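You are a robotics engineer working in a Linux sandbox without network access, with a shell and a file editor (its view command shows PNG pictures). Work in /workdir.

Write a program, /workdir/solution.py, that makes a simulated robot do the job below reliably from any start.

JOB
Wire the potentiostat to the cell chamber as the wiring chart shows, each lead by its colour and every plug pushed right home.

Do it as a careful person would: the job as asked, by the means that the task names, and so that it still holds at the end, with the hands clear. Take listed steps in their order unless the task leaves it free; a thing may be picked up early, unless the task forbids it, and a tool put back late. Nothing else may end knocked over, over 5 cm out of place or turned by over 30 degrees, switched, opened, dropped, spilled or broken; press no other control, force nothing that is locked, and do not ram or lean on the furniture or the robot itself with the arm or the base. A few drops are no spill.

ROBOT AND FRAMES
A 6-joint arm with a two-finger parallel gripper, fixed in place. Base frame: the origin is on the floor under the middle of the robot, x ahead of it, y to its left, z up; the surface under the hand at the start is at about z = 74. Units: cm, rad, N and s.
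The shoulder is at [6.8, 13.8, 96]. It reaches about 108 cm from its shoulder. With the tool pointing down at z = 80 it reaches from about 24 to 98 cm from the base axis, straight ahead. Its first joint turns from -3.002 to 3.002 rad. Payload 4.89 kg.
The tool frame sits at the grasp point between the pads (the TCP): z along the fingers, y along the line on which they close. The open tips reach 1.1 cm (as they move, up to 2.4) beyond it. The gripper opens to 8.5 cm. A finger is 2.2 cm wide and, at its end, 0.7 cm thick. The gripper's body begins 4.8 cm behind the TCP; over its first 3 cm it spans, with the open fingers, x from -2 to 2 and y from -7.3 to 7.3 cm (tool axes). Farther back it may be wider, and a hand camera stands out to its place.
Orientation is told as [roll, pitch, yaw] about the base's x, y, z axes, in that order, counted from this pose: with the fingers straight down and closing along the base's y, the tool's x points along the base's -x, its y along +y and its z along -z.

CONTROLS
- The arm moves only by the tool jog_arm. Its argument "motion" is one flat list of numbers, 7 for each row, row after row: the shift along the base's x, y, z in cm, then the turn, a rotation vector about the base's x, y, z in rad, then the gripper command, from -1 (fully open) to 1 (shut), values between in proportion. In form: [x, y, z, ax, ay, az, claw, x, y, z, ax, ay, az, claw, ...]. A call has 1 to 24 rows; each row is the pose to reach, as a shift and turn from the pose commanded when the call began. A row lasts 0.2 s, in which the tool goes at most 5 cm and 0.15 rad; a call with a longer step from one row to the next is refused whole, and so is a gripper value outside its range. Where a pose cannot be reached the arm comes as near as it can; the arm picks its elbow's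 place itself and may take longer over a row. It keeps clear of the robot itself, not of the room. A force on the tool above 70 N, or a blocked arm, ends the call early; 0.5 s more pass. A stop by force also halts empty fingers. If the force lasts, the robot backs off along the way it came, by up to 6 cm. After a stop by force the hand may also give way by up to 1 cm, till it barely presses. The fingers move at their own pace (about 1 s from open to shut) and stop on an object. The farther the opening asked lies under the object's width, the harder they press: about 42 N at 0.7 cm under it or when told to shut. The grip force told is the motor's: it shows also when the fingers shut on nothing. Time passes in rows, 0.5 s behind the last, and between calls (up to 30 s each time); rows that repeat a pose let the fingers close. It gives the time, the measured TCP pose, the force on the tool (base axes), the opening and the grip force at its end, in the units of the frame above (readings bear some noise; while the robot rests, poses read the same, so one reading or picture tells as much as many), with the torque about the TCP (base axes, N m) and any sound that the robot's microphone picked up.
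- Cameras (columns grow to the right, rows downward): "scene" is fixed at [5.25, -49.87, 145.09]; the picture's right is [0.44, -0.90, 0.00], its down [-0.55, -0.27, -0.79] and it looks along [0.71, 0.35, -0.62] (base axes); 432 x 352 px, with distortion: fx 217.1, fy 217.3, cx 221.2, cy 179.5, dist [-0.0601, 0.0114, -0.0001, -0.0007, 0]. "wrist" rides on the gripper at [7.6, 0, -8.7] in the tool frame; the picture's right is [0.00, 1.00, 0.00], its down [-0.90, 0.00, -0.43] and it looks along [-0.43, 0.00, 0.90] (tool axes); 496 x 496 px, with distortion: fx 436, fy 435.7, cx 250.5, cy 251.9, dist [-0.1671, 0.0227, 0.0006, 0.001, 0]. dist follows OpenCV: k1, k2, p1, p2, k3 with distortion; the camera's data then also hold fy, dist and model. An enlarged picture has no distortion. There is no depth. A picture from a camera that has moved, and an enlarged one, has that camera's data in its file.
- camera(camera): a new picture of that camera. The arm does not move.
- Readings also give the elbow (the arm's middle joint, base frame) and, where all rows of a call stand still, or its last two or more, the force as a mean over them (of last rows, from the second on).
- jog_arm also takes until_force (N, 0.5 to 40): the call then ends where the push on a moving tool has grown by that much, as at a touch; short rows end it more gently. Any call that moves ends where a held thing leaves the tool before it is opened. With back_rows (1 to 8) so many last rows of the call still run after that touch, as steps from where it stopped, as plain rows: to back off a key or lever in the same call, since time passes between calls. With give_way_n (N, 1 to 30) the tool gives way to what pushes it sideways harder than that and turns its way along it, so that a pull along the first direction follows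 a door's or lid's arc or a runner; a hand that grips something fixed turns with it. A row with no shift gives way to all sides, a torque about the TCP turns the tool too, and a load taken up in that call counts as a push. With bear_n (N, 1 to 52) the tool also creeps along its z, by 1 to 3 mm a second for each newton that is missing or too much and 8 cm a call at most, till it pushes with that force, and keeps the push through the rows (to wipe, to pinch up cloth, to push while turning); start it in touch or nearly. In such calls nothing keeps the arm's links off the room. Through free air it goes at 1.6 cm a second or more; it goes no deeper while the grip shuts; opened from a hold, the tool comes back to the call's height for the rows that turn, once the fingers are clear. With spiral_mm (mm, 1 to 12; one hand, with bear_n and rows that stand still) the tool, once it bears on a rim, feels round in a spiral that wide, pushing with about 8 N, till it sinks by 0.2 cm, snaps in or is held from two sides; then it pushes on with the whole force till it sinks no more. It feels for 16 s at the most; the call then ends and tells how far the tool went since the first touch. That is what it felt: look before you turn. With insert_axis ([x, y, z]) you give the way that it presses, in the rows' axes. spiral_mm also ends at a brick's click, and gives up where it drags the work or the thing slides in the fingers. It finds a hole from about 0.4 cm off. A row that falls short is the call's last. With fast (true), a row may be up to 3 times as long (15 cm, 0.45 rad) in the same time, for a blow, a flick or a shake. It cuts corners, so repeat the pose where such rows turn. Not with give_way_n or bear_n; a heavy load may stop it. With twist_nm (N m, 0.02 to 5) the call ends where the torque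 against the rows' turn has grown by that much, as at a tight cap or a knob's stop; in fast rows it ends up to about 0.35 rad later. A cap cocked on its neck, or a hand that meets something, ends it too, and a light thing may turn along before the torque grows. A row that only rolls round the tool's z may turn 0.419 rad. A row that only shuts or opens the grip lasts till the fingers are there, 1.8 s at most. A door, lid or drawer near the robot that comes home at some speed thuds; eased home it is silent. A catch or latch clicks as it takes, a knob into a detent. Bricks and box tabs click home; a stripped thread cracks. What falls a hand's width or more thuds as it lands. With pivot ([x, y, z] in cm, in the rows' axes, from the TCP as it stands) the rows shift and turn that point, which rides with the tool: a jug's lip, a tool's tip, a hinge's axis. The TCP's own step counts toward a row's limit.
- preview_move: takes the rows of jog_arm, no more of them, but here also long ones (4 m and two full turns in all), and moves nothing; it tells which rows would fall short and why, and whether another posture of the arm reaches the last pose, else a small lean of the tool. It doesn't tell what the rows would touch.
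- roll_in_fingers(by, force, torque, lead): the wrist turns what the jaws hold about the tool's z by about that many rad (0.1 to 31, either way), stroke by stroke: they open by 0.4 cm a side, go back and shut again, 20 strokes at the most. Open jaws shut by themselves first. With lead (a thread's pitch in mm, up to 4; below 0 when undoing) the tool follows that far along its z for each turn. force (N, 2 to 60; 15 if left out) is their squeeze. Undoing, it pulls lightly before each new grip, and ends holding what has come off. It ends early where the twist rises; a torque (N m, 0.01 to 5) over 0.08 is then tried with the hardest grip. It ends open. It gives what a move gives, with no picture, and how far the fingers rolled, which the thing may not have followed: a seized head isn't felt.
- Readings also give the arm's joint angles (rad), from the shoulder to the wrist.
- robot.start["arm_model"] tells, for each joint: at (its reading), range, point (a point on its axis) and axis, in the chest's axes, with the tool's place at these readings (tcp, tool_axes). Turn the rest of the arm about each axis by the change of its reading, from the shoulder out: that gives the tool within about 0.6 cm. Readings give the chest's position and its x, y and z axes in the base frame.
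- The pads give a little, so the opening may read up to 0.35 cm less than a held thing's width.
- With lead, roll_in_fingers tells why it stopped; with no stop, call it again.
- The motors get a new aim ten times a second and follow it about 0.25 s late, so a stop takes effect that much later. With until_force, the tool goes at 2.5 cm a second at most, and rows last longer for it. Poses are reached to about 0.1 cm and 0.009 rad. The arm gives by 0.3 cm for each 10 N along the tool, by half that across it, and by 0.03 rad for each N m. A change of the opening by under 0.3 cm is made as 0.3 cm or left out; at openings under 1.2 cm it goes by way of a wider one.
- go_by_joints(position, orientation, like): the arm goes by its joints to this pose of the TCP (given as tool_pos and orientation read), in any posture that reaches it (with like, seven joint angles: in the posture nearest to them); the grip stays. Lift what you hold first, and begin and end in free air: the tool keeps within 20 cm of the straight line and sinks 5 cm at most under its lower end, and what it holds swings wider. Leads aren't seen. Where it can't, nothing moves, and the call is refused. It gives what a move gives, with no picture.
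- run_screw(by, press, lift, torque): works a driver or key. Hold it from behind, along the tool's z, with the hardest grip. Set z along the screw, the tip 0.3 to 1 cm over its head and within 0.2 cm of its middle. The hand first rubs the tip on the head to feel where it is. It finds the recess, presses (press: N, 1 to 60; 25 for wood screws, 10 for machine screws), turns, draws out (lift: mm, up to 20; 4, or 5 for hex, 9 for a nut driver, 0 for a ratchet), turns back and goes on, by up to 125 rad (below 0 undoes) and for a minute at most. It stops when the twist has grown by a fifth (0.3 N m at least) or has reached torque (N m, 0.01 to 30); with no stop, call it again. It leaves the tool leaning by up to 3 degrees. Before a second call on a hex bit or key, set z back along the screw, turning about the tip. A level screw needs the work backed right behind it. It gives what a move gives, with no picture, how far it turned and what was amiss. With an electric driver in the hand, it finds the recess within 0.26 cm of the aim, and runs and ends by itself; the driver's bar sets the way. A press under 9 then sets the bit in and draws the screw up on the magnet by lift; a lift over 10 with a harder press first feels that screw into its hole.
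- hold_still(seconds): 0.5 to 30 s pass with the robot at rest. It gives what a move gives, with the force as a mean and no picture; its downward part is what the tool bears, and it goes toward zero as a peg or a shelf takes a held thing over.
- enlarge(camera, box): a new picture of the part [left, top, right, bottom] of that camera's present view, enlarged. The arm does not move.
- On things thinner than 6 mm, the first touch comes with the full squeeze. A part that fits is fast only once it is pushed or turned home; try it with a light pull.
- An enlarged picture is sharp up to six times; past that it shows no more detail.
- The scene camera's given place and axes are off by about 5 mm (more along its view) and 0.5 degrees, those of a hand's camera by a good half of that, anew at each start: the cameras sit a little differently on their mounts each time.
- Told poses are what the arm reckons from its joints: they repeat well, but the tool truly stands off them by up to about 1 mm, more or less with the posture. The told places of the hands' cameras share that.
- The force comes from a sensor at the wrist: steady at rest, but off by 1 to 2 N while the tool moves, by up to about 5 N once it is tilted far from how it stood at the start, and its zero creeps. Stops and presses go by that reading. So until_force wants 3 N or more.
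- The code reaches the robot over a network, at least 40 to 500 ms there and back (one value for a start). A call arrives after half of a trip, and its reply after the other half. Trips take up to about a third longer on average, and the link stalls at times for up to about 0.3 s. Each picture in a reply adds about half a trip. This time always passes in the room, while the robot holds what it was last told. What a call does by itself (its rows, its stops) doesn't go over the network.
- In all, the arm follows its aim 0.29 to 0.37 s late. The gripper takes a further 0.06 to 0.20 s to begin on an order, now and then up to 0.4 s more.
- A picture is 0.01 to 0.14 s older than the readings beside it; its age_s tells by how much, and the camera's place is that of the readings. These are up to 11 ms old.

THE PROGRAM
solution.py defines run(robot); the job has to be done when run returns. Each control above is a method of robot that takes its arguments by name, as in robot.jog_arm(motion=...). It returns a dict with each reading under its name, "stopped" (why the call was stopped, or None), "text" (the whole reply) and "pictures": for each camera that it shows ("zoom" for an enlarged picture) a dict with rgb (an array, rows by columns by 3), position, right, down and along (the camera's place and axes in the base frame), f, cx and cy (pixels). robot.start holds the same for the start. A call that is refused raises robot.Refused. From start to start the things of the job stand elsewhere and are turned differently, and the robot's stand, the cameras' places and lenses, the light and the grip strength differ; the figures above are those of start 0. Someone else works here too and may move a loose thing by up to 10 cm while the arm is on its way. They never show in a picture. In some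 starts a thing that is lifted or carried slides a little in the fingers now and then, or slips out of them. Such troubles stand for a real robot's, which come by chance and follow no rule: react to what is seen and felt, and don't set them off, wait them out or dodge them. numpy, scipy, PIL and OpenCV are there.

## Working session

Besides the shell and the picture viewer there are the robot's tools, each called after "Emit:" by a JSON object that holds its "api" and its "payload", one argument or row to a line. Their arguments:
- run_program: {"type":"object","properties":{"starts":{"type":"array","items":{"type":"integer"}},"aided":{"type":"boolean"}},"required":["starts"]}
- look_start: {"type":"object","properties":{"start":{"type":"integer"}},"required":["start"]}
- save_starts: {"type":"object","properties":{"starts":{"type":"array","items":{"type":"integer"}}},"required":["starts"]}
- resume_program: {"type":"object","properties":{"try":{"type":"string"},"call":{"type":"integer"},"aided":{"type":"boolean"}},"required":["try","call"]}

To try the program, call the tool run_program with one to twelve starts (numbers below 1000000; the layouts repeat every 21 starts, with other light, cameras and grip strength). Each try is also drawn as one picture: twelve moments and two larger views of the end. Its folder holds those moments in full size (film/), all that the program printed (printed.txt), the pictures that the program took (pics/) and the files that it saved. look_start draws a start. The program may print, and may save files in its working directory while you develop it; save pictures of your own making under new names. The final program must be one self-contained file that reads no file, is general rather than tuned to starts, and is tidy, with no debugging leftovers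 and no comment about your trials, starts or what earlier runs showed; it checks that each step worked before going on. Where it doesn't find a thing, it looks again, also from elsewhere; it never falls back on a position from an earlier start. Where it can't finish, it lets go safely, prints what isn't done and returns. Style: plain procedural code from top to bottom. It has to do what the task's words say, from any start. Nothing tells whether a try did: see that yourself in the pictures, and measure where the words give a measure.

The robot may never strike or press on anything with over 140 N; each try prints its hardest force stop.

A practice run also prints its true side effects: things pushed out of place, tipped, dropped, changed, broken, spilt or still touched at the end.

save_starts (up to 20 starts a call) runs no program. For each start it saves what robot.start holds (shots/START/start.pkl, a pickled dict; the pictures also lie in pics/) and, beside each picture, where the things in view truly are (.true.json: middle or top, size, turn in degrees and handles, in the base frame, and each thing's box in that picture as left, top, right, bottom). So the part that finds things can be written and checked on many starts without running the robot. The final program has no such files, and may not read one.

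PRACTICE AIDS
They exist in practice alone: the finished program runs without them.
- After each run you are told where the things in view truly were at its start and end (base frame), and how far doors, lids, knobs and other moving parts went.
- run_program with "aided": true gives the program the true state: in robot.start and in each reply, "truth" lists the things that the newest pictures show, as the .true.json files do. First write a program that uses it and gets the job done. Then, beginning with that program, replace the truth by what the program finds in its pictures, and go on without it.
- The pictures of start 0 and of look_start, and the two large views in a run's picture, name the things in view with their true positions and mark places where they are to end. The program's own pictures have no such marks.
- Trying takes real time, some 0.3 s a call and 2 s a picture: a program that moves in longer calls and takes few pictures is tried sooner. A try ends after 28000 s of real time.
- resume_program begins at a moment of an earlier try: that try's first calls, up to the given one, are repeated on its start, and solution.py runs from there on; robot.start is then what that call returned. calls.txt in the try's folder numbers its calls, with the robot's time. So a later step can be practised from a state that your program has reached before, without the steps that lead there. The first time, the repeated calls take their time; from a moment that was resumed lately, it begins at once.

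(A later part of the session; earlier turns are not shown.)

View /workdir/tmp/m_scene0.png

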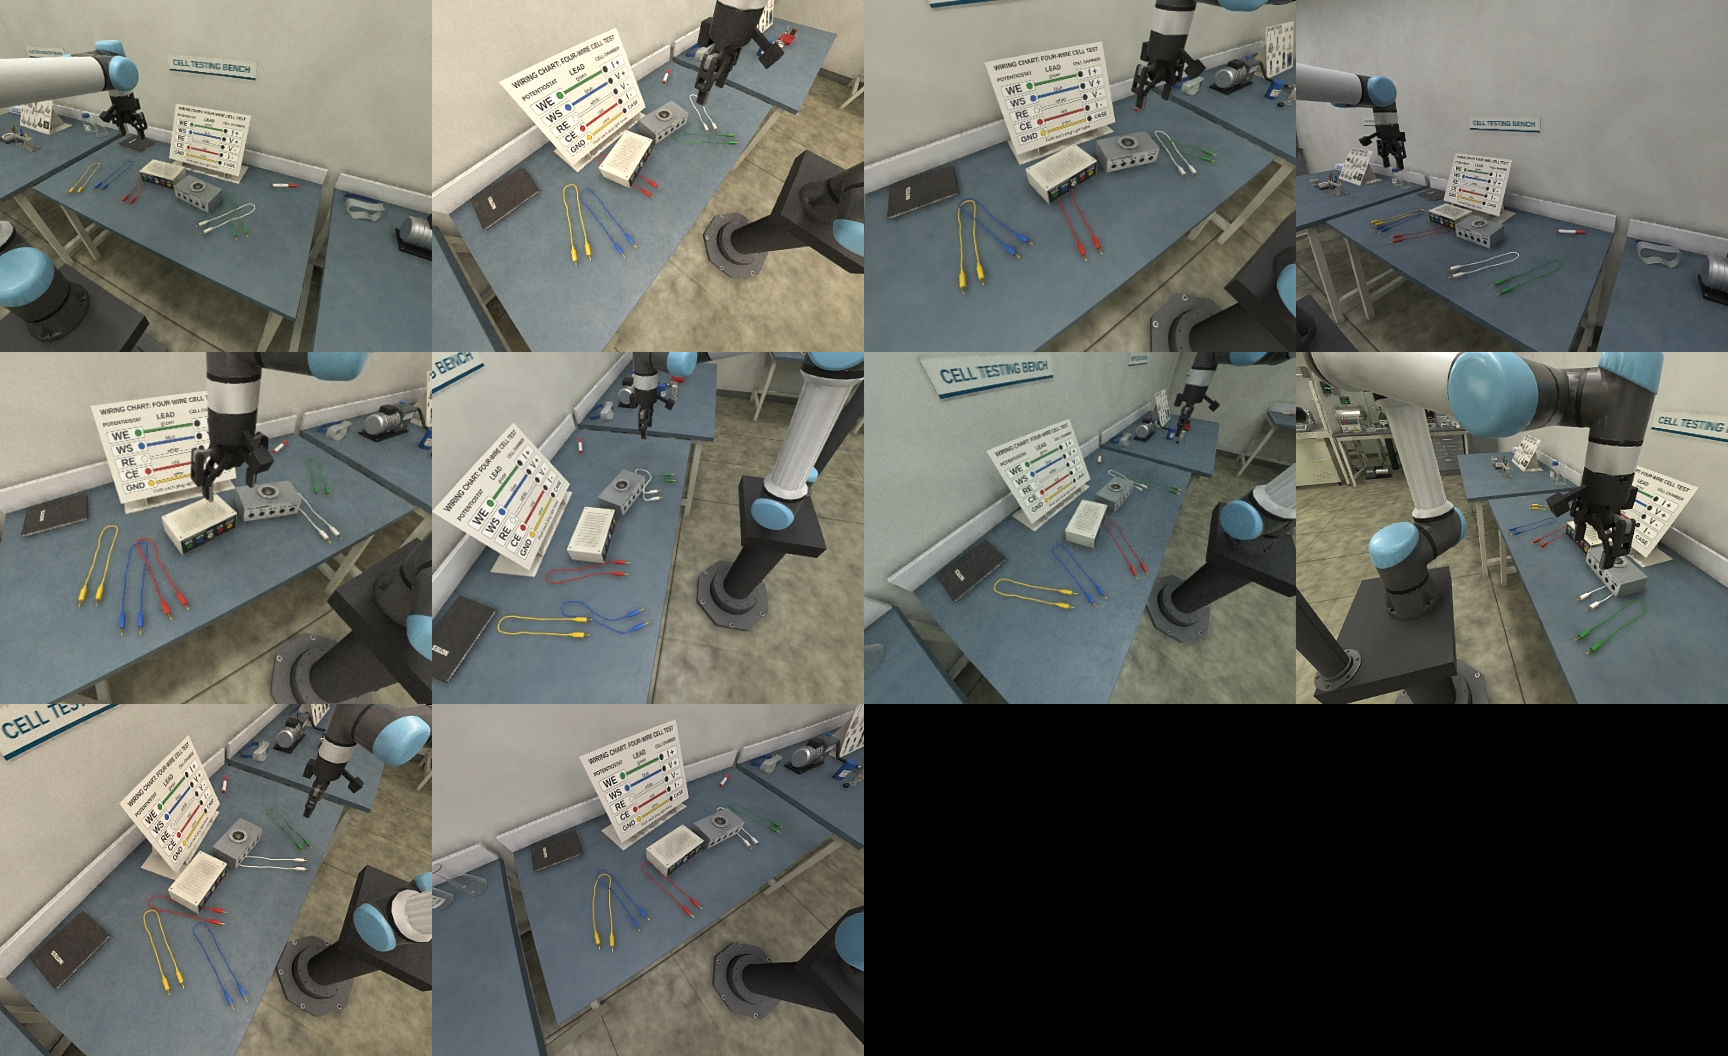

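View /workdir/tmp/m_wrist0.png

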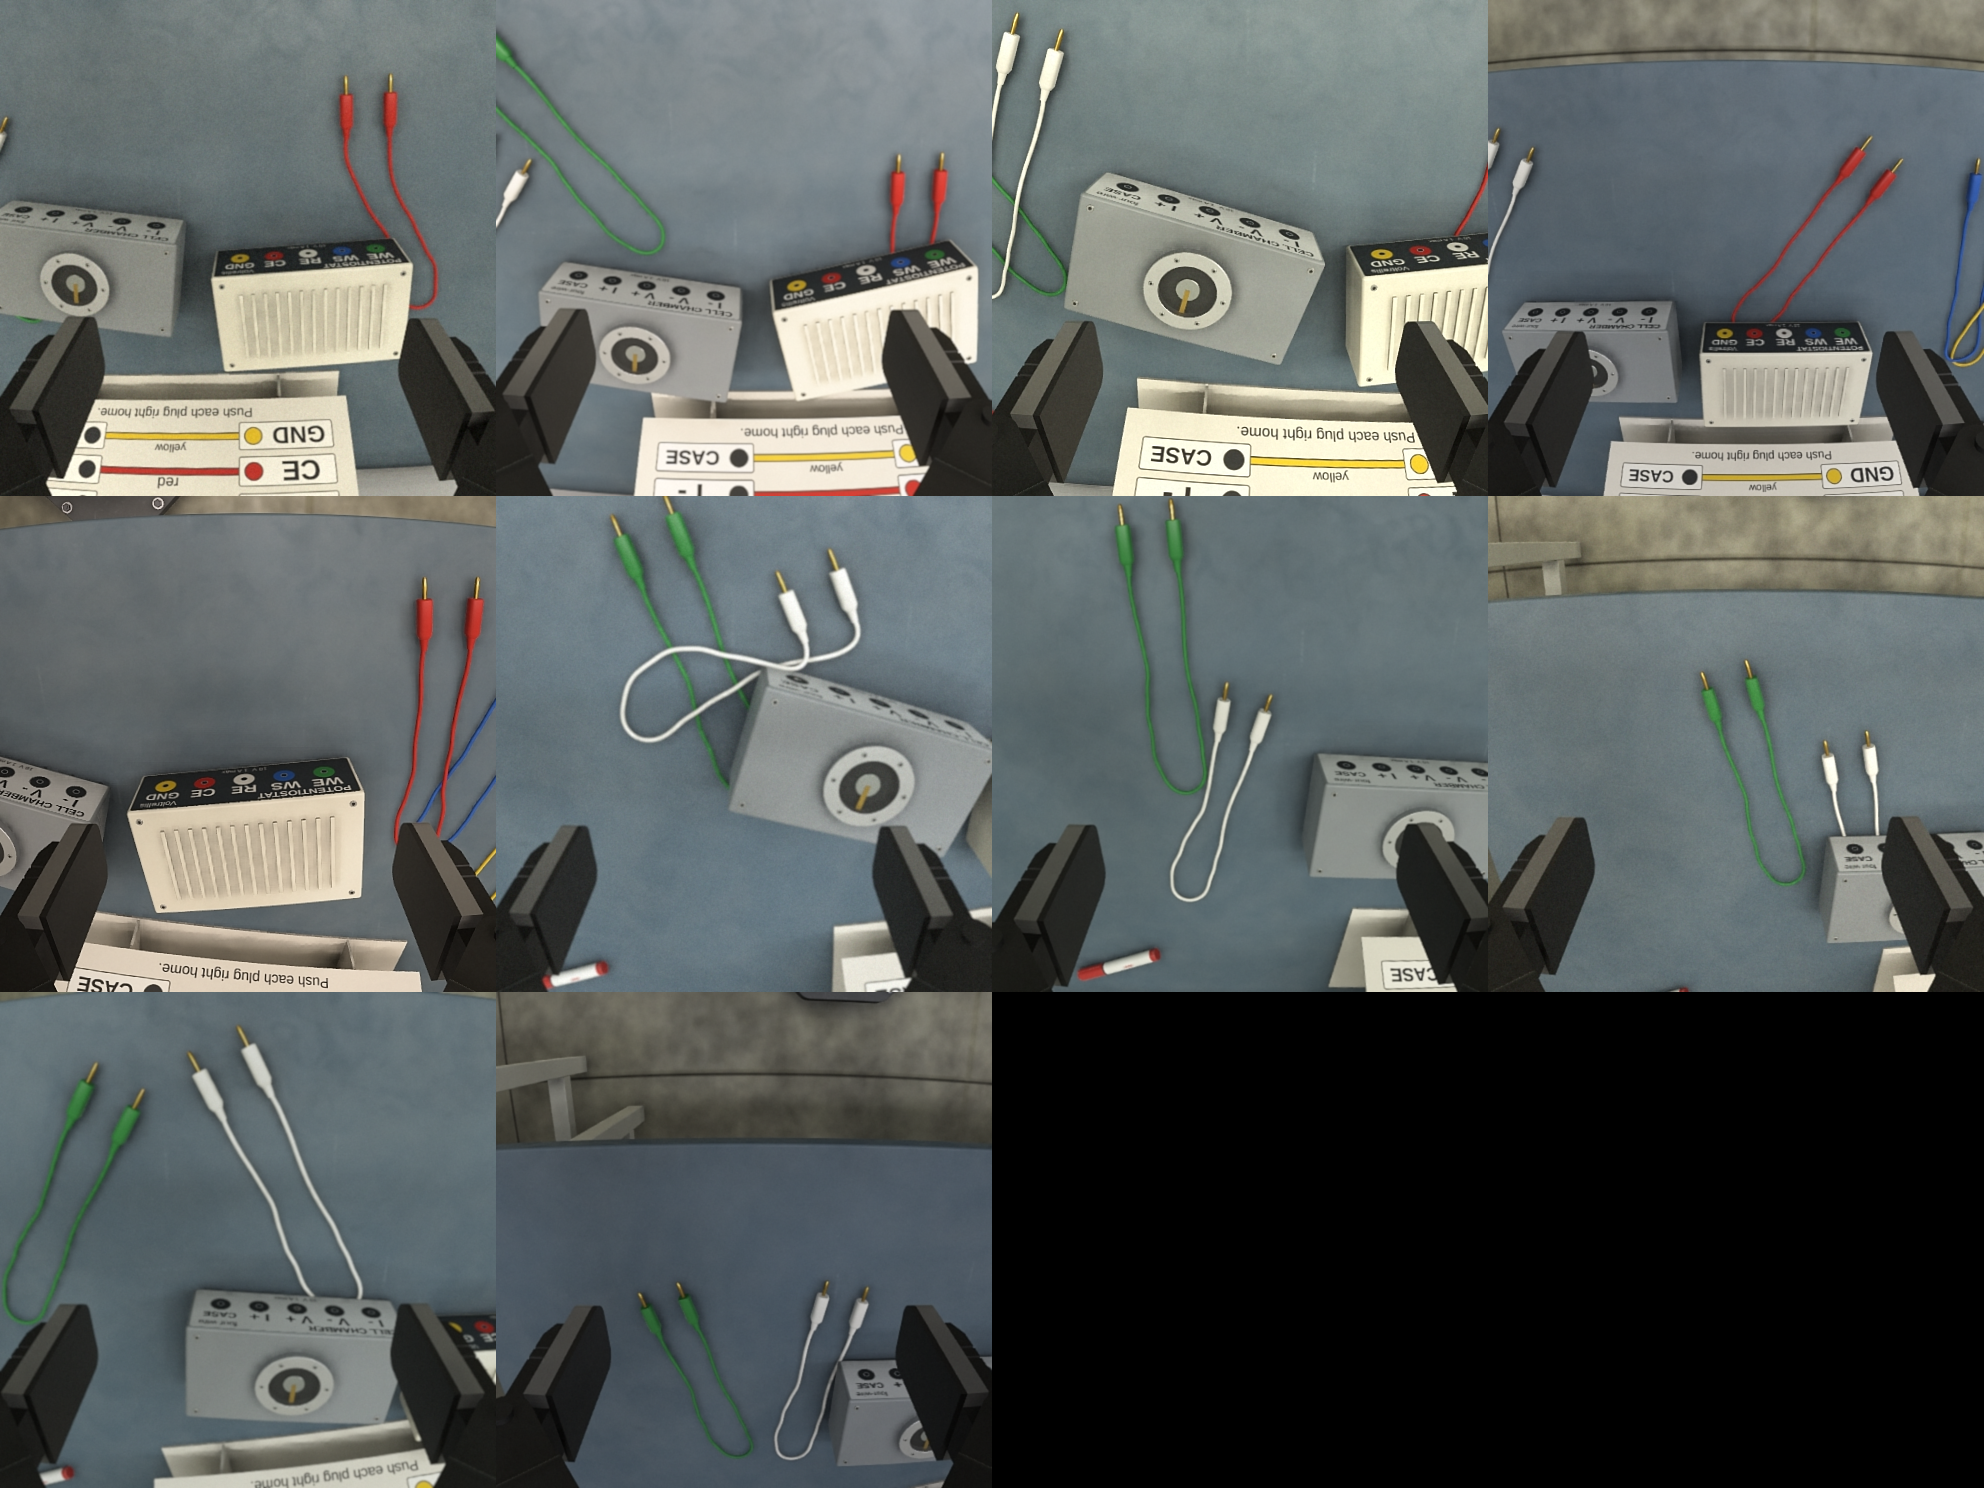

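View /workdir/tmp/m_scene1.png

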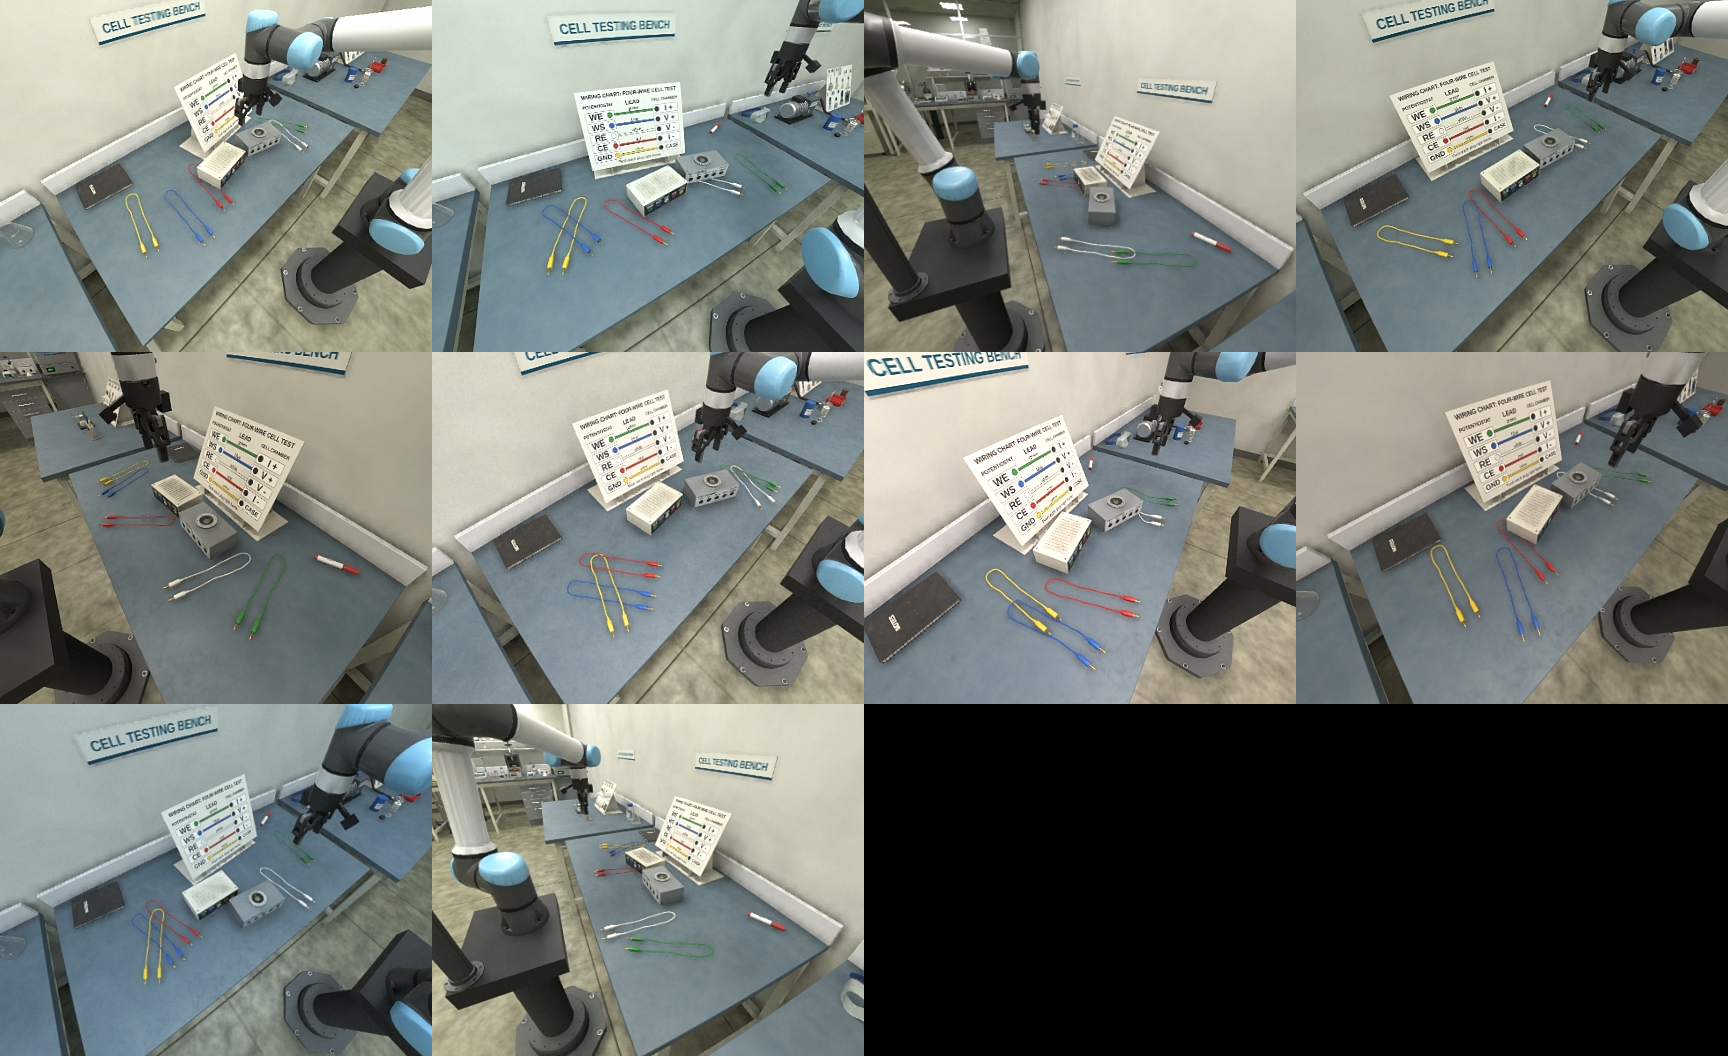

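View /workdir/tmp/m_wrist1.png

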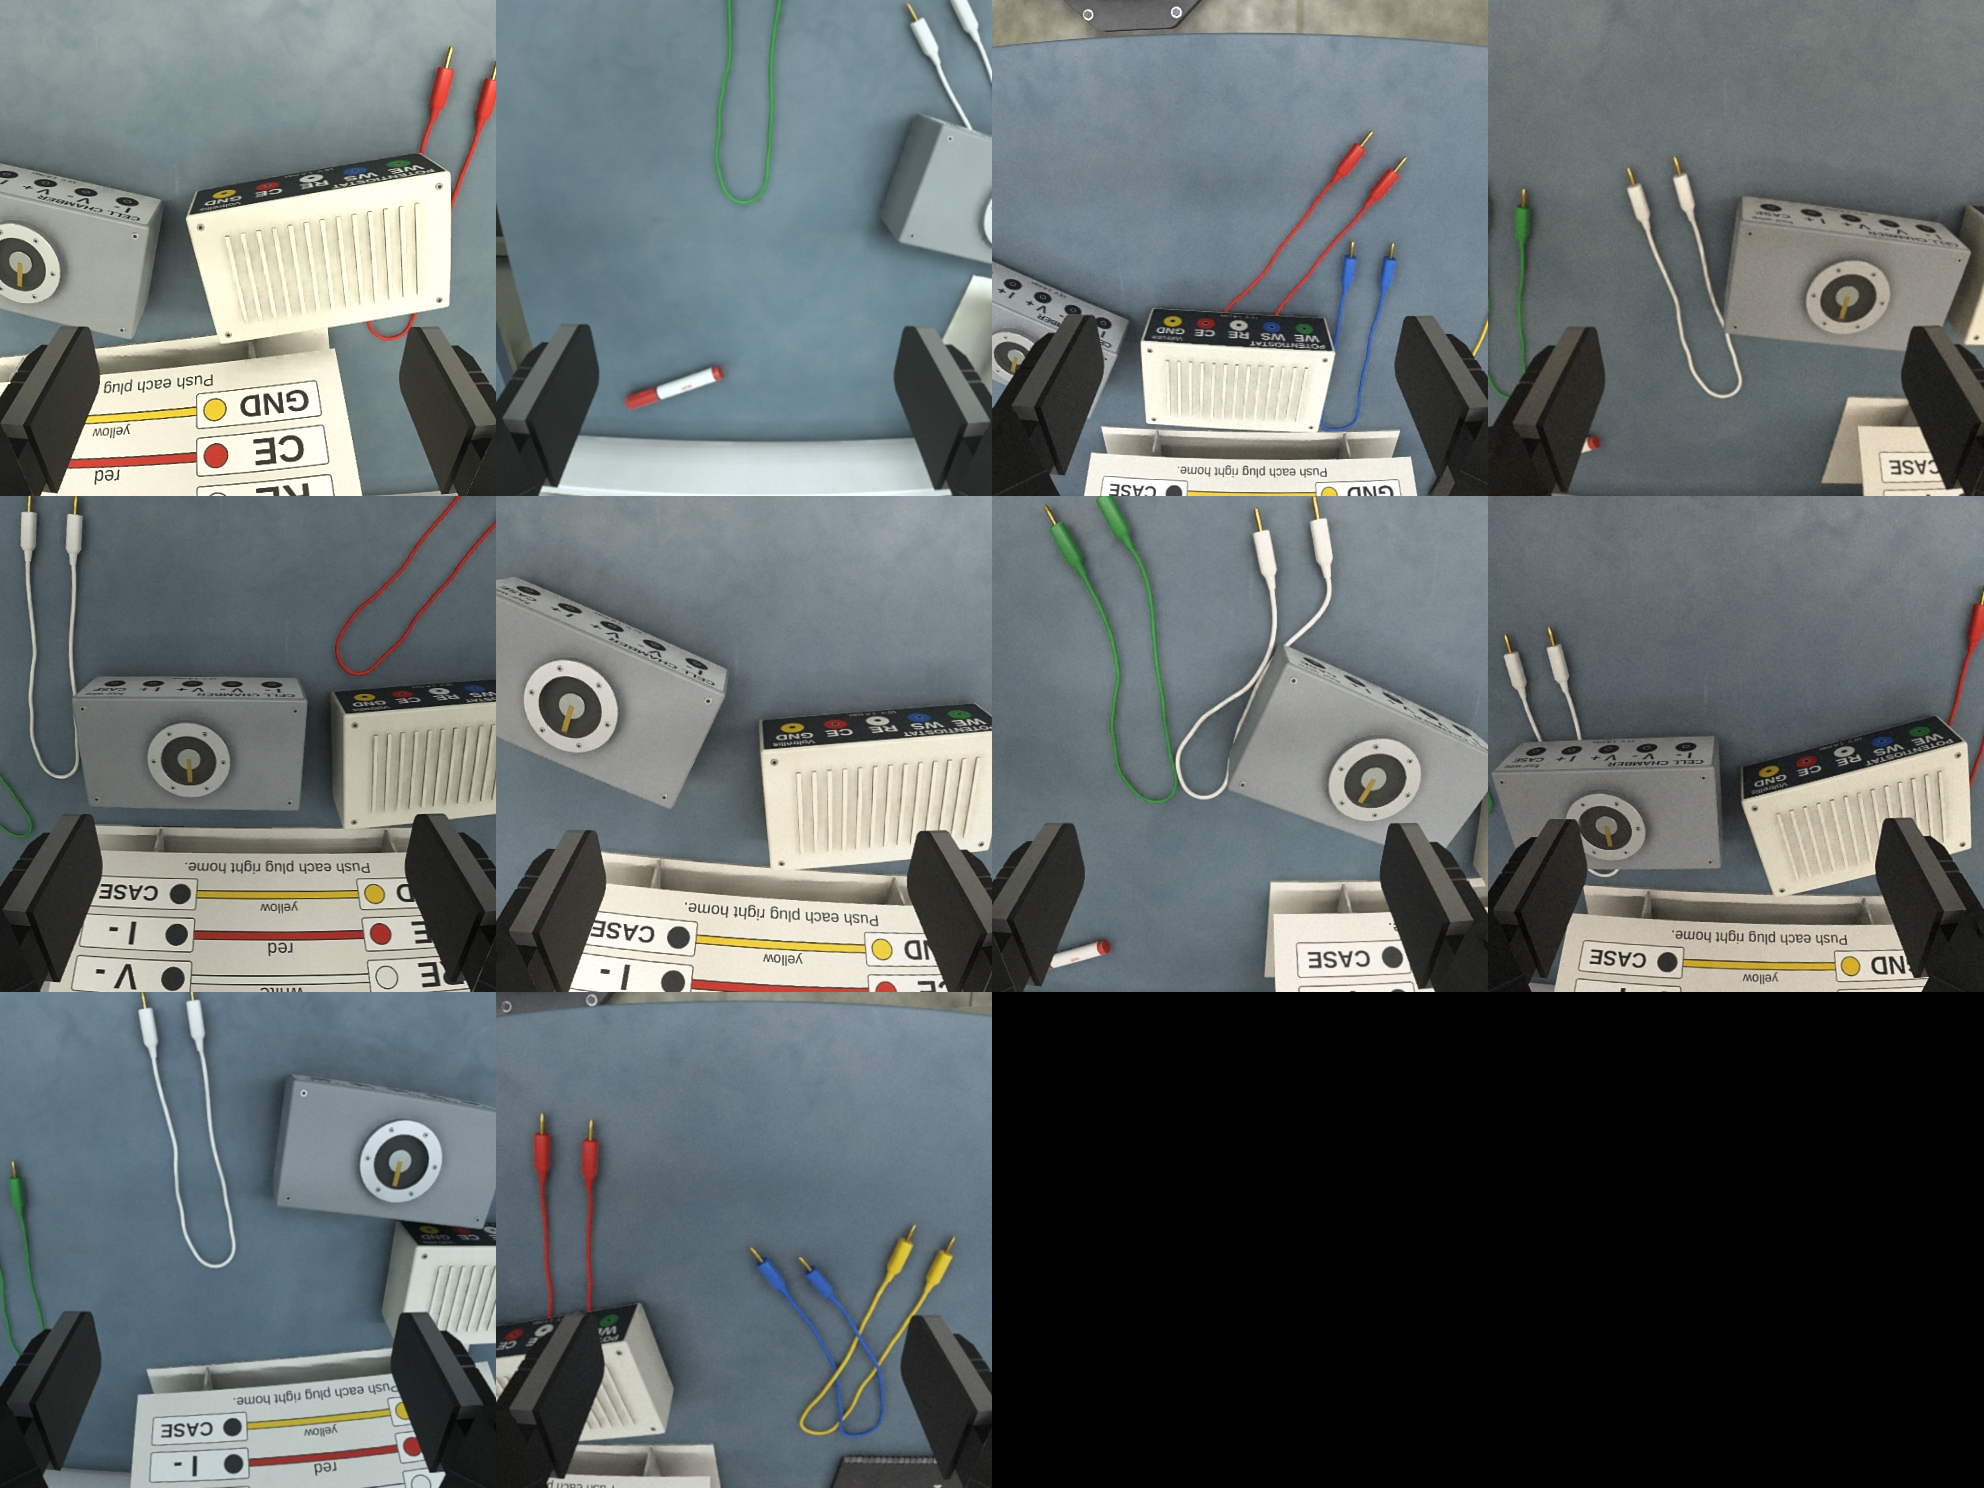

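```bash
cd /workdir; python3 -c "
import json,pickle
for s in range(20):
    d=pickle.load(open(f'shots/{s}/start.pkl','rb'))
    T={}
    th=json.load(open(f'shots/{s}/pics/000_scene.true.json'))['things']
    print(s,d['tool_pos'],d['orientation'],d['chest position'],d['joint angles'], 'f',d['pictures']['wrist']['f'])
    print('   ',' | '.join(f\"{t['name'][:3]} {t['centre'][0]:.0f},{t['centre'][1]:.0f},{t['centre'][2]:.1f} y{t.get('yaw'):.0f}\" + ('' if t['tilt'] in (0,90) else f\" t{t['tilt']}\") for t in th if 'lead' not in t['name']))
"; python3 -c "
import importlib
for m in ['numpy','scipy','cv2','PIL','torch','sklearn','skimage','matplotlib','mujoco','numba']:
    try: print(m, importlib.import_module(m).__version__)
    except Exception as e: print(m,'no')
"; which gcc g++ cc
```

```text
0 [55.1, 10.38, 109.66] [0.0, -0.002, 0.0] [-0.01, 0.01, 95.99] [-0.063, -0.014, 0.0, 1.703, 1.691, 1.571, -0.063] f 436.0
    yel 44,53,74.6 y-62 | yel 46,49,74.6 y-62 | blu 53,44,74.6 y-82 | blu 53,40,74.6 y-82 | red 52,24,74.6 y-85 | red 52,20,74.6 y-85 | whi 55,-16,74.6 y-124 | whi 53,-20,74.6 y-122 | gre 57,-31,74.6 y-50 t88 | gre 60,-35,74.6 y-48 | pot 73,17,77.6 y-85
1 [51.58, 13.5, 106.51] [-0.003, 0.0, -0.004] [0.0, -0.0, 95.99] [0.003, -0.066, 0.0, 1.834, 1.77, 1.574, 0.007] f 436.0
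    yel 59,64,74.6 y-118 | yel 57,60,74.6 y-118 | blu 50,53,74.6 y-99 | blu 49,49,74.6 y-99 | red 55,33,74.6 y-85 | red 56,29,74.6 y-85 | whi 56,-9,74.6 y-129 | whi 53,-13,74.6 y-129 | gre 42,-10,74.6 y-52 | gre 44,-14,74.6 y-52 | cel 72,3,77.9 y-99
2 [54.84, 6.42, 103.33] [0.0, 0.0, 0.0] [-0.01, 0.01, 96.0] [-0.145, -0.005, 0.0, 1.859, 1.854, 1.571, -0.145] f 436.0
    yel 53,64,74.6 y-102 | yel 52,60,74.6 y-95 | blu 54,51,74.6 y-70 | blu 55,47,74.6 y-66 | red 43,36,74.6 y-101 | red 43,32,74.6 y-101 | whi 47,-10,74.6 y-113 | whi 46,-13,74.6 y-113 | gre 46,-24,74.6 y-62 | gre 48,-28,74.6 y-68 | cel 65,2,77.9 y-107
3 [48.92, 15.39, 111.54] [-0.002, -0.002, 0.002] [-0.0, -0.0, 96.01] [0.047, -0.131, 0.0, 1.763, 1.634, 1.573, 0.045] f 436.0
    yel 55,56,74.6 y-105 | yel 55,52,74.6 y-103 | blu 53,47,74.6 y-90 | blu 54,42,74.6 y-88 | red 54,32,74.6 y-123 | red 51,28,74.6 y-123 | whi 52,-8,74.6 y-122 | whi 50,-12,74.6 y-122 | gre 55,-27,74.6 y-117 | gre 53,-31,74.6 y-117
4 [37.16, 30.8, 102.34] [0.002, 0.002, -0.003] [-0.0, 0.01, 95.98] [0.468, -0.136, 0.0, 2.005, 1.869, 1.567, 0.469] f 436.0
    yel 47,69,74.6 y-112 | yel 46,65,74.6 y-112 | blu 35,61,74.6 y-104 | blu 34,57,74.6 y-107 | red 33,50,74.6 y-87 | red 34,46,74.6 y-83 | whi 32,-2,74.6 y-98 | whi 32,-7,74.6 y-98 | gre 52,-17,74.6 y-126 | gre 49,-20,74.6 y-126 | pot 55,31,77.6 y-84
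5 [57.84, -12.48, 101.32] [0.002, 0.0, 0.0] [0.01, -0.0, 96.01] [-0.49, 0.106, 0.0, 1.794, 1.901, 1.569, -0.49] f 436.0
    yel 64,54,74.6 y-80 | yel 64,50,74.6 y-80 | blu 47,48,74.6 y-55 | blu 50,45,74.6 y-55 | red 58,33,74.6 y-82 | red 58,29,74.6 y-82 | whi 52,-5,74.6 y-66 | whi 54,-9,74.6 y-66 | gre 48,-18,74.6 y-70 | gre 49,-22,74.6 y-70 | cel 67,-3,77.9 y-106
6 [45.73, -18.65, 106.01] [-0.002, 0.0, 0.002] [-0.02, 0.01, 96.0] [-0.749, -0.157, 0.0, 1.927, 1.772, 1.571, -0.749] f 436.0
    yel 53,55,74.6 y-68 | yel 55,51,74.6 y-68 | blu 47,49,74.6 y-111 | blu 46,45,74.6 y-111 | red 39,33,74.6 y-129 | red 36,30,74.6 y-129 | whi 54,-17,74.6 y-107 | whi 52,-21,74.6 y-100 | gre 36,-25,74.6 y-86 | gre 36,-29,74.6 y-86 | cel 64,-2,77.9 y-94
7 [45.53, -22.48, 106.57] [-0.002, 0.002, 0.0] [-0.01, 0.0, 95.99] [-0.815, -0.119, 0.0, 1.88, 1.763, 1.573, -0.815] f 436.0
    red 54,26,74.6 y-65 | red 56,22,74.6 y-65 | whi 58,-9,74.6 y-76 | whi 59,-13,74.6 y-76 | gre 50,-21,74.6 y-75 | gre 52,-26,74.6 y-75
8 [43.72, -11.05, 102.65] [0.0, 0.0, 0.0] [0.01, -0.0, 95.98] [-0.634, -0.26, 0.0, 2.094, 1.834, 1.571, -0.634] f 436.0
    yel 57,51,74.6 y-123 | yel 55,47,74.6 y-123 | blu 39,45,74.6 y-121 | blu 37,41,74.6 y-121 | red 55,26,74.6 y-73 | red 56,22,74.7 y-72 t92 | whi 37,-11,74.6 y-64 | whi 39,-15,74.6 y-64 | gre 42,-21,74.6 y-122 | gre 40,-25,74.6 y-122 | cel 65,-7,77.9 y-94
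9 [40.42, -22.75, 104.46] [0.0, 0.0, 0.0] [-0.0, -0.02, 96.01] [-0.915, -0.216, 0.0, 2.016, 1.799, 1.571, -0.915] f 436.0
    yel 56,62,74.6 y-101 | yel 53,58,74.6 y-112 | blu 54,49,74.6 y-87 | blu 56,45,74.6 y-78 | red 48,31,74.6 y-79 | red 49,27,74.6 y-79 | whi 59,-11,74.6 y-100 | whi 58,-15,74.6 y-100 | gre 58,-29,74.6 y-73 | gre 60,-34,74.6 y-73
10 [58.74, 14.14, 102.92] [0.0, 0.002, -0.002] [-0.0, 0.01, 96.0] [0.014, 0.126, 0.0, 1.73, 1.855, 1.571, 0.016] f 436.0
    yel 59,66,74.6 y-104 | yel 58,62,74.6 y-104 | blu 48,49,74.6 y-94 | blu 48,45,74.6 y-94 | red 53,34,74.6 y-98 | red 53,30,74.6 y-98 | whi 49,-16,74.6 y-106 | whi 48,-20,74.6 y-105 | gre 55,-29,74.6 y-67 | pot 67,20,77.6 y-79 | cel 66,-4,77.9 y-104
11 [59.88, -22.57, 107.65] [0.0, 0.0, 0.0] [-0.01, 0.01, 96.0] [-0.628, 0.192, 0.0, 1.531, 1.723, 1.571, -0.628] f 436.0
    yel 54,67,74.6 y-111 | yel 51,63,74.6 y-118 | blu 53,56,74.6 y-65 t89 | blu 55,52,74.6 y-67 | red 45,34,74.6 y-62 | red 47,30,74.6 y-62 | whi 47,-3,74.6 y-56 | whi 50,-7,74.6 y-56 | gre 41,-20,74.6 y-94 | gre 40,-24,74.6 y-94 | cel 65,2,77.9 y-103
12 [35.67, 26.55, 107.42] [0.0, 0.0, 0.0] [-0.02, 0.0, 96.0] [0.386, -0.271, 0.0, 1.977, 1.707, 1.571, 0.386] f 436.0
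    yel 46,58,74.6 y-96 | blu 50,42,74.6 y-92 | blu 49,38,74.6 y-92 | red 40,41,74.6 y-124 | red 37,37,74.6 y-124 | whi 36,-9,74.6 y-123 | whi 34,-13,74.6 y-123 | gre 52,-22,74.6 y-116 t89 | gre 50,-26,74.6 y-116 | pot 62,26,77.6 y-94 | cel 57,2,77.9 y-116
13 [55.58, -6.68, 104.44] [0.0, 0.0, 0.0] [0.01, 0.02, 96.01] [-0.405, 0.007, 0.0, 1.819, 1.826, 1.571, -0.405] f 436.0
    yel 59,61,74.6 y-58 | yel 61,57,74.6 y-58 | blu 49,57,74.6 y-118 | blu 47,53,74.6 y-118 | red 48,43,74.6 y-94 | red 47,38,74.6 y-92 | whi 59,-12,74.6 y-78 | whi 60,-17,74.6 y-78 | gre 62,-28,74.6 y-105 | gre 61,-32,74.6 y-105 | cel 67,2,77.9 y-98
14 [56.12, -0.79, 106.71] [0.0, 0.0, 0.0] [0.0, -0.01, 96.0] [-0.286, -0.003, 0.0, 1.77, 1.766, 1.571, -0.286] f 436.0
    yel 44,56,74.6 y-74 | yel 46,52,74.6 y-74 | blu 42,44,74.6 y-66 | blu 44,40,74.6 y-66 | red 40,26,74.6 y-126 | red 37,22,74.6 y-126 | whi 46,-16,74.6 y-98 | whi 46,-21,74.6 y-98 | gre 55,-36,74.6 y-68 | gre 57,-40,74.6 y-68 | cel 66,-6,77.9 y-91
15 [55.33, 8.91, 102.45] [0.0, 0.0, 0.0] [0.0, -0.0, 96.0] [-0.093, 0.021, 0.0, 1.855, 1.878, 1.571, -0.093] f 436.0
    yel 44,61,74.6 y-112 | yel 43,57,74.6 y-117 t88 | blu 42,50,74.6 y-57 | blu 44,46,74.6 y-61 | red 48,41,74.6 y-53 | red 50,37,74.6 y-58 | whi 39,-13,74.6 y-123 | whi 36,-20,74.6 y-111 | gre 40,-26,74.6 y-88 | gre 40,-30,74.6 y-83 | cel 58,-4,77.9 y-115
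16 [52.14, -4.25, 101.73] [-0.002, -0.002, 0.0] [-0.01, 0.01, 96.0] [-0.384, -0.068, 0.0, 1.962, 1.897, 1.573, -0.386] f 436.0
    yel 57,56,74.6 y-94 | yel 57,52,74.6 y-94 | blu 44,57,74.6 y-95 | blu 43,53,74.6 y-95 | red 39,41,74.6 y-75 | red 40,37,74.6 y-75 | whi 43,2,74.6 y-78 | whi 44,-2,74.6 y-78 | gre 41,-14,74.6 y-65 | gre 43,-18,74.6 y-65 | cel 61,6,77.9 y-113
17 [52.23, 20.35, 104.0] [0.0, 0.0, -0.002] [0.01, 0.0, 96.01] [0.147, 0.021, 0.0, 1.815, 1.836, 1.571, 0.147] f 436.0
    yel 56,72,74.6 y-97 | yel 56,68,74.6 y-97 | blu 43,62,74.6 y-114 | blu 41,58,74.6 y-114 | red 50,47,74.6 y-94 | red 49,42,74.6 y-94 | whi 53,4,74.6 y-84 | whi 54,-0,74.6 y-84 | gre 48,-22,74.6 y-54 | gre 51,-25,74.6 y-54 | cel 67,9,77.9 y-88
18 [58.64, 4.71, 108.28] [0.0, -0.002, 0.0] [-0.0, 0.01, 96.0] [-0.168, 0.056, 0.0, 1.669, 1.724, 1.571, -0.168] f 436.0
    yel 62,67,74.6 y-116 | yel 59,63,74.6 y-117 | blu 61,57,74.6 y-83 t88 | blu 61,53,74.6 y-83 | red 64,48,74.6 y-70 | red 64,44,74.6 y-69 | whi 48,-0,74.6 y-83 | whi 49,-5,74.6 y-83 | gre 64,-20,74.6 y-94 | gre 64,-25,74.6 y-94 | cel 60,18,77.9 y-96
19 [37.51, 46.07, 102.5] [-0.002, 0.0, 0.0] [0.0, -0.01, 96.0] [0.73, 0.157, 0.0, 1.705, 1.862, 1.573, 0.728] f 436.0
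    yel 49,65,74.6 y-105 | yel 48,61,74.6 y-106 | blu 51,52,74.6 y-52 | blu 50,48,74.6 y-55 | red 38,32,74.6 y-99 | red 38,28,74.6 y-99 | whi 31,-10,74.6 y-92 | whi 31,-14,74.6 y-92 | gre 38,-18,74.6 y-121 | gre 36,-22,74.6 y-121 | pot 62,27,77.6 y-78
numpy 2.3.5
scipy 1.16.1
cv2 4.12.0
PIL 12.3.0
torch no
sklearn no
skimage no
matplotlib no
mujoco 3.10.0
numba nowhich: no gcc in (/usr/local/sbin:/usr/local/bin:/usr/sbin:/usr/bin:/sbin:/bin)
which: no g++ in (/usr/local/sbin:/usr/local/bin:/usr/sbin:/usr/bin:/sbin:/bin)
which: no cc in (/usr/local/sbin:/usr/local/bin:/usr/sbin:/usr/bin:/sbin:/bin)
```

```bash
cd /workdir; cat > solution.py <<'EOF'
import numpy as np, time, pickle, os
from scipy.spatial.transform import Rotation as Rot
R0=np.diag([-1.,1,-1])
def rot(o): return Rot.from_euler('xyz',o).as_matrix()@R0
class S: pass
def move(robot,p,o,claw,**kw):
    R=rot(o); p=np.array(p,float)
    d=p-S.p; rv=Rot.from_matrix(R@S.R.T).as_rotvec()
    n=int(max(1,np.ceil(np.linalg.norm(d)/4.5),np.ceil(np.linalg.norm(rv)/0.14)))
    rows=[]
    for i in range(1,n+1): rows+=list(d*i/n)+list(rv*i/n)+[claw]
    t=time.time()
    r=robot.jog_arm(motion=[float(x) for x in rows],**kw)
    print('--- move',p,o,time.time()-t); print(r['text'][:1500]); print(list(r.keys()), list(r['pictures'].keys()))
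    S.p=p;S.R=R
    return r
def run(robot):
    print(os.getcwd(), dir(robot))
    s=robot.start
    S.p=np.array(s['tool_pos']);S.R=rot(s['orientation'])
    r=move(robot,[52,17,84],[0,-0.6,0],-1)
    t=time.time()
    z=robot.enlarge(camera='wrist',box=[0,0,496,496]); print(z['text'],time.time()-t, z['pictures']['zoom']['rgb'].shape,{k:v for k,v in z['pictures']['zoom'].items() if k!='rgb'})
    z=robot.enlarge(camera='wrist',box=[150,150,350,350]); print(z['text'],z['pictures']['zoom']['rgb'].shape,{k:v for k,v in z['pictures']['zoom'].items() if k!='rgb'})
    z=robot.enlarge(camera='wrist',box=[50,200,450,300]); print(z['text'],z['pictures']['zoom']['rgb'].shape,{k:v for k,v in z['pictures']['zoom'].items() if k!='rgb'})
    r=move(robot,[52,-7,84],[0,-0.6,0],-1)
    z=robot.enlarge(camera='wrist',box=[0,0,496,496])
    r=move(robot,[52,21,80],[0,0,0],0.5)
    z=robot.enlarge(camera='wrist',box=[150,150,350,350])
    t=time.time()
    r=robot.hold_still(seconds=0.5); print(r['text'],time.time()-t)
    r=robot.preview_move(motion=[0,0,0,0,0,1.6,0,0,0,0,0,0,3.1,0,0,0,0,0,0,3.9,0]); print(r)
    t=time.time()
    r=robot.camera(camera='wrist'); print(r['text'],time.time()-t)
    t=time.time()
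    r=robot.go_by_joints(position=[50,20,95],orientation=[0,0,2.5]); print(r['text'],time.time()-t)
EOF
```

```text
(no output)
```

Emit:
{"api": "run_program", "payload": {
  "starts": [0],
  "aided": true
}}

```text
start 0: the program ran to its end; ended at 12 s after 12 calls; force stops 0; side effects: none; picture: runs/003_start0/film.png
truly, at the start (base frame, cm): yellow lead middle [58.1, 58.0, 74.2]; yellow plug middle [43.6, 52.7, 74.6], turned -62.0 degrees; yellow plug middle [45.7, 48.9, 74.6], turned -62.0 degrees; blue lead middle [67.9, 44.0, 74.2]; blue plug middle [52.6, 44.1, 74.6], turned -82.0 degrees; blue plug middle [53.2, 39.7, 74.6], turned -82.0 degrees; red lead middle [66.1, 26.7, 74.2]; red plug middle [51.8, 24.0, 74.6], turned -85.0 degrees; red plug middle [52.2, 19.6, 74.6], turned -85.0 degrees; white lead middle [66.7, -26.7, 74.3]; white plug middle [55.2, -16.5, 74.6], turned -124.0 degrees; white plug middle [52.9, -20.2, 74.6], turned -122.0 degrees; green lead middle [69.9, -23.4, 74.4]; green plug middle [56.7, -31.4, 74.6], turned -50.0 degrees; green plug middle [59.7, -34.7, 74.6], turned -48.0 degrees; potentiostat middle [73.4, 16.9, 77.6], turned -85.0 degrees
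truly, at the end (base frame, cm): yellow lead middle [58.1, 58.0, 74.2]; yellow plug middle [43.6, 52.7, 74.6], turned -62.0 degrees; yellow plug middle [45.7, 48.9, 74.6], turned -62.0 degrees; blue lead middle [67.9, 44.0, 74.2]; blue plug middle [52.6, 44.1, 74.6], turned -82.0 degrees; blue plug middle [53.2, 39.7, 74.6], turned -82.0 degrees; red lead middle [66.1, 26.7, 74.2]; red plug middle [51.8, 24.0, 74.6], turned -85.0 degrees; red plug middle [52.2, 19.6, 74.6], turned -85.0 degrees; white lead middle [66.7, -26.7, 74.3]; white plug middle [55.2, -16.5, 74.6], turned -124.0 degrees; white plug middle [52.9, -20.2, 74.6], turned -122.0 degrees; green lead middle [69.9, -23.4, 74.4]; green plug middle [56.7, -31.4, 74.6], turned -50.0 degrees; green plug middle [59.7, -34.7, 74.6], turned -48.0 degrees; potentiostat middle [73.4, 16.9, 77.6], turned -85.0 degrees
 52.7, 74.6], 'size': [1.2, 1.2, 5.2], 'yaw': -62.0, 'tilt': 90, 'foot_top_z': [74.0, 75.2]}, {'name': 'yellow plug', 'centre': [45.7, 48.9, 74.6], 'size': [1.2, 1.2, 5.2], 'yaw': -62.0, 'tilt': 90, 'foot_top_z': [74.0, 75.2]}, {'name': 'blue lead', 'centre': [67.9, 44.0, 74.2], 'corners': [[77.7, 47.2, 74.2], [55.9, 44.6, 74.6], [56.5, 40.2, 74.6], [78.4, 43.8, 74.2]], 'top_z': 74.6}, {'name': 'blue plug', 'centre': [52.6, 44.1, 74.6], 'size': [1.2, 1.2, 5.2], 'yaw': -82.0, 'tilt': 90, 'foot_top_z': [74.0, 75.2]}, {'name': 'blue plug', 'centre': [53.2, 39.7, 74.6], 'size': [1.2, 1.2, 5.2], 'yaw': -82.0, 'tilt': 90, 'foot_top_z': [74.0, 75.2]}, {'name': 'red lead', 'centre': [66.1, 26.7, 74.2], 'corners': [[75.0, 32.6, 74.2], [55.2, 24.3, 74.6], [55.6, 19.9, 74.6], [76.0, 30.1, 74.2]], 'top_z': 74.6}, {'name': 'red plug', 'centre': [51.8, 24.0, 74.6], 'size': [1.2, 1.2, 5.2], 'yaw': -85.0, 'tilt': 90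, 'foot_top_z': [74.0, 75.2]}, {'name': 'red plug', 'centre': [52.2, 19.6, 74.6], 'size': [1.2, 1.2, 5.2], 'yaw': -85.0, 'tilt': 90, 'foot_top_z': [74.0, 75.2]}, {'name': 'white lead', 'centre': [66.7, -26.7, 74.3], 'corners': [[58.1, -18.4, 74.6], [55.8, -22.0, 74.6], [74.8, -33.4, 74.2], [76.3, -31.2, 74.2]], 'top_z': 74.6}, {'name': 'white plug', 'centre': [55.2, -16.5, 74.6], 'size': [1.2, 1.2, 5.2], 'yaw': -124.0, 'tilt': 90, 'foot_top_z': [74.0, 75.2]}, {'name': 'white plug', 'centre': [52.9, -20.2, 74.6], 'size': [1.2, 1.2, 5.2], 'yaw': -122.0, 'tilt': 90, 'foot_top_z': [74.0, 75.2]}, {'name': 'green lead', 'centre': [69.9, -23.4, 74.4], 'corners': [[76.9, -15.6, 74.2], [59.3, -29.3, 74.8], [62.2, -32.4, 74.6], [78.7, -18.0, 74.2]], 'top_z': 74.8}, {'name': 'green plug', 'centre': [56.7, -31.4, 74.6], 'size': [1.2, 1.2, 5.2], 'yaw': -50.0, 'tilt': 88, 'foot_top_z': [73.9, 75.4]}, {'name': 'green plug', 'centre': [59.7, -34.7, 74.6], 'size': [1.2, 1.2, 5.2], 'yaw': -48.0, 'tilt': 90, 'foot_top_z': [74.0, 75.3]}, {'name': 'potentiostat', 'centre': [73.4, 16.9, 77.6], 'size': [20.0, 12.0, 7.3], 'yaw': -85.0, 'tilt': 0, 'foot_top_z': [74.0, 81.3]}], 'pictures': {}}
taken 1.1539881229400635
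clock: 12.3
tool_pos: [49.99, 20.01, 94.96]
orientation: [0.002, 0.002, 2.496]
force: [0.1, -0.1, 0.0]
torque: [0.01, 0.02, 0.0]
gripper_width: 2.16
grasp_force: 0.1
joint angles: [0.147, 0.056, 0.0, 2.03, 2.084, 1.574, -2.349]
elbow: [8.21, 0.99, 138.41]
chest position: [-0.01, 0.01, 95.99]
chest axes: [[1.0, 0.0, 0.0], [0.0, 1.0, 0.0], [0.0, 0.0, 1.0]] 6.116065979003906
```

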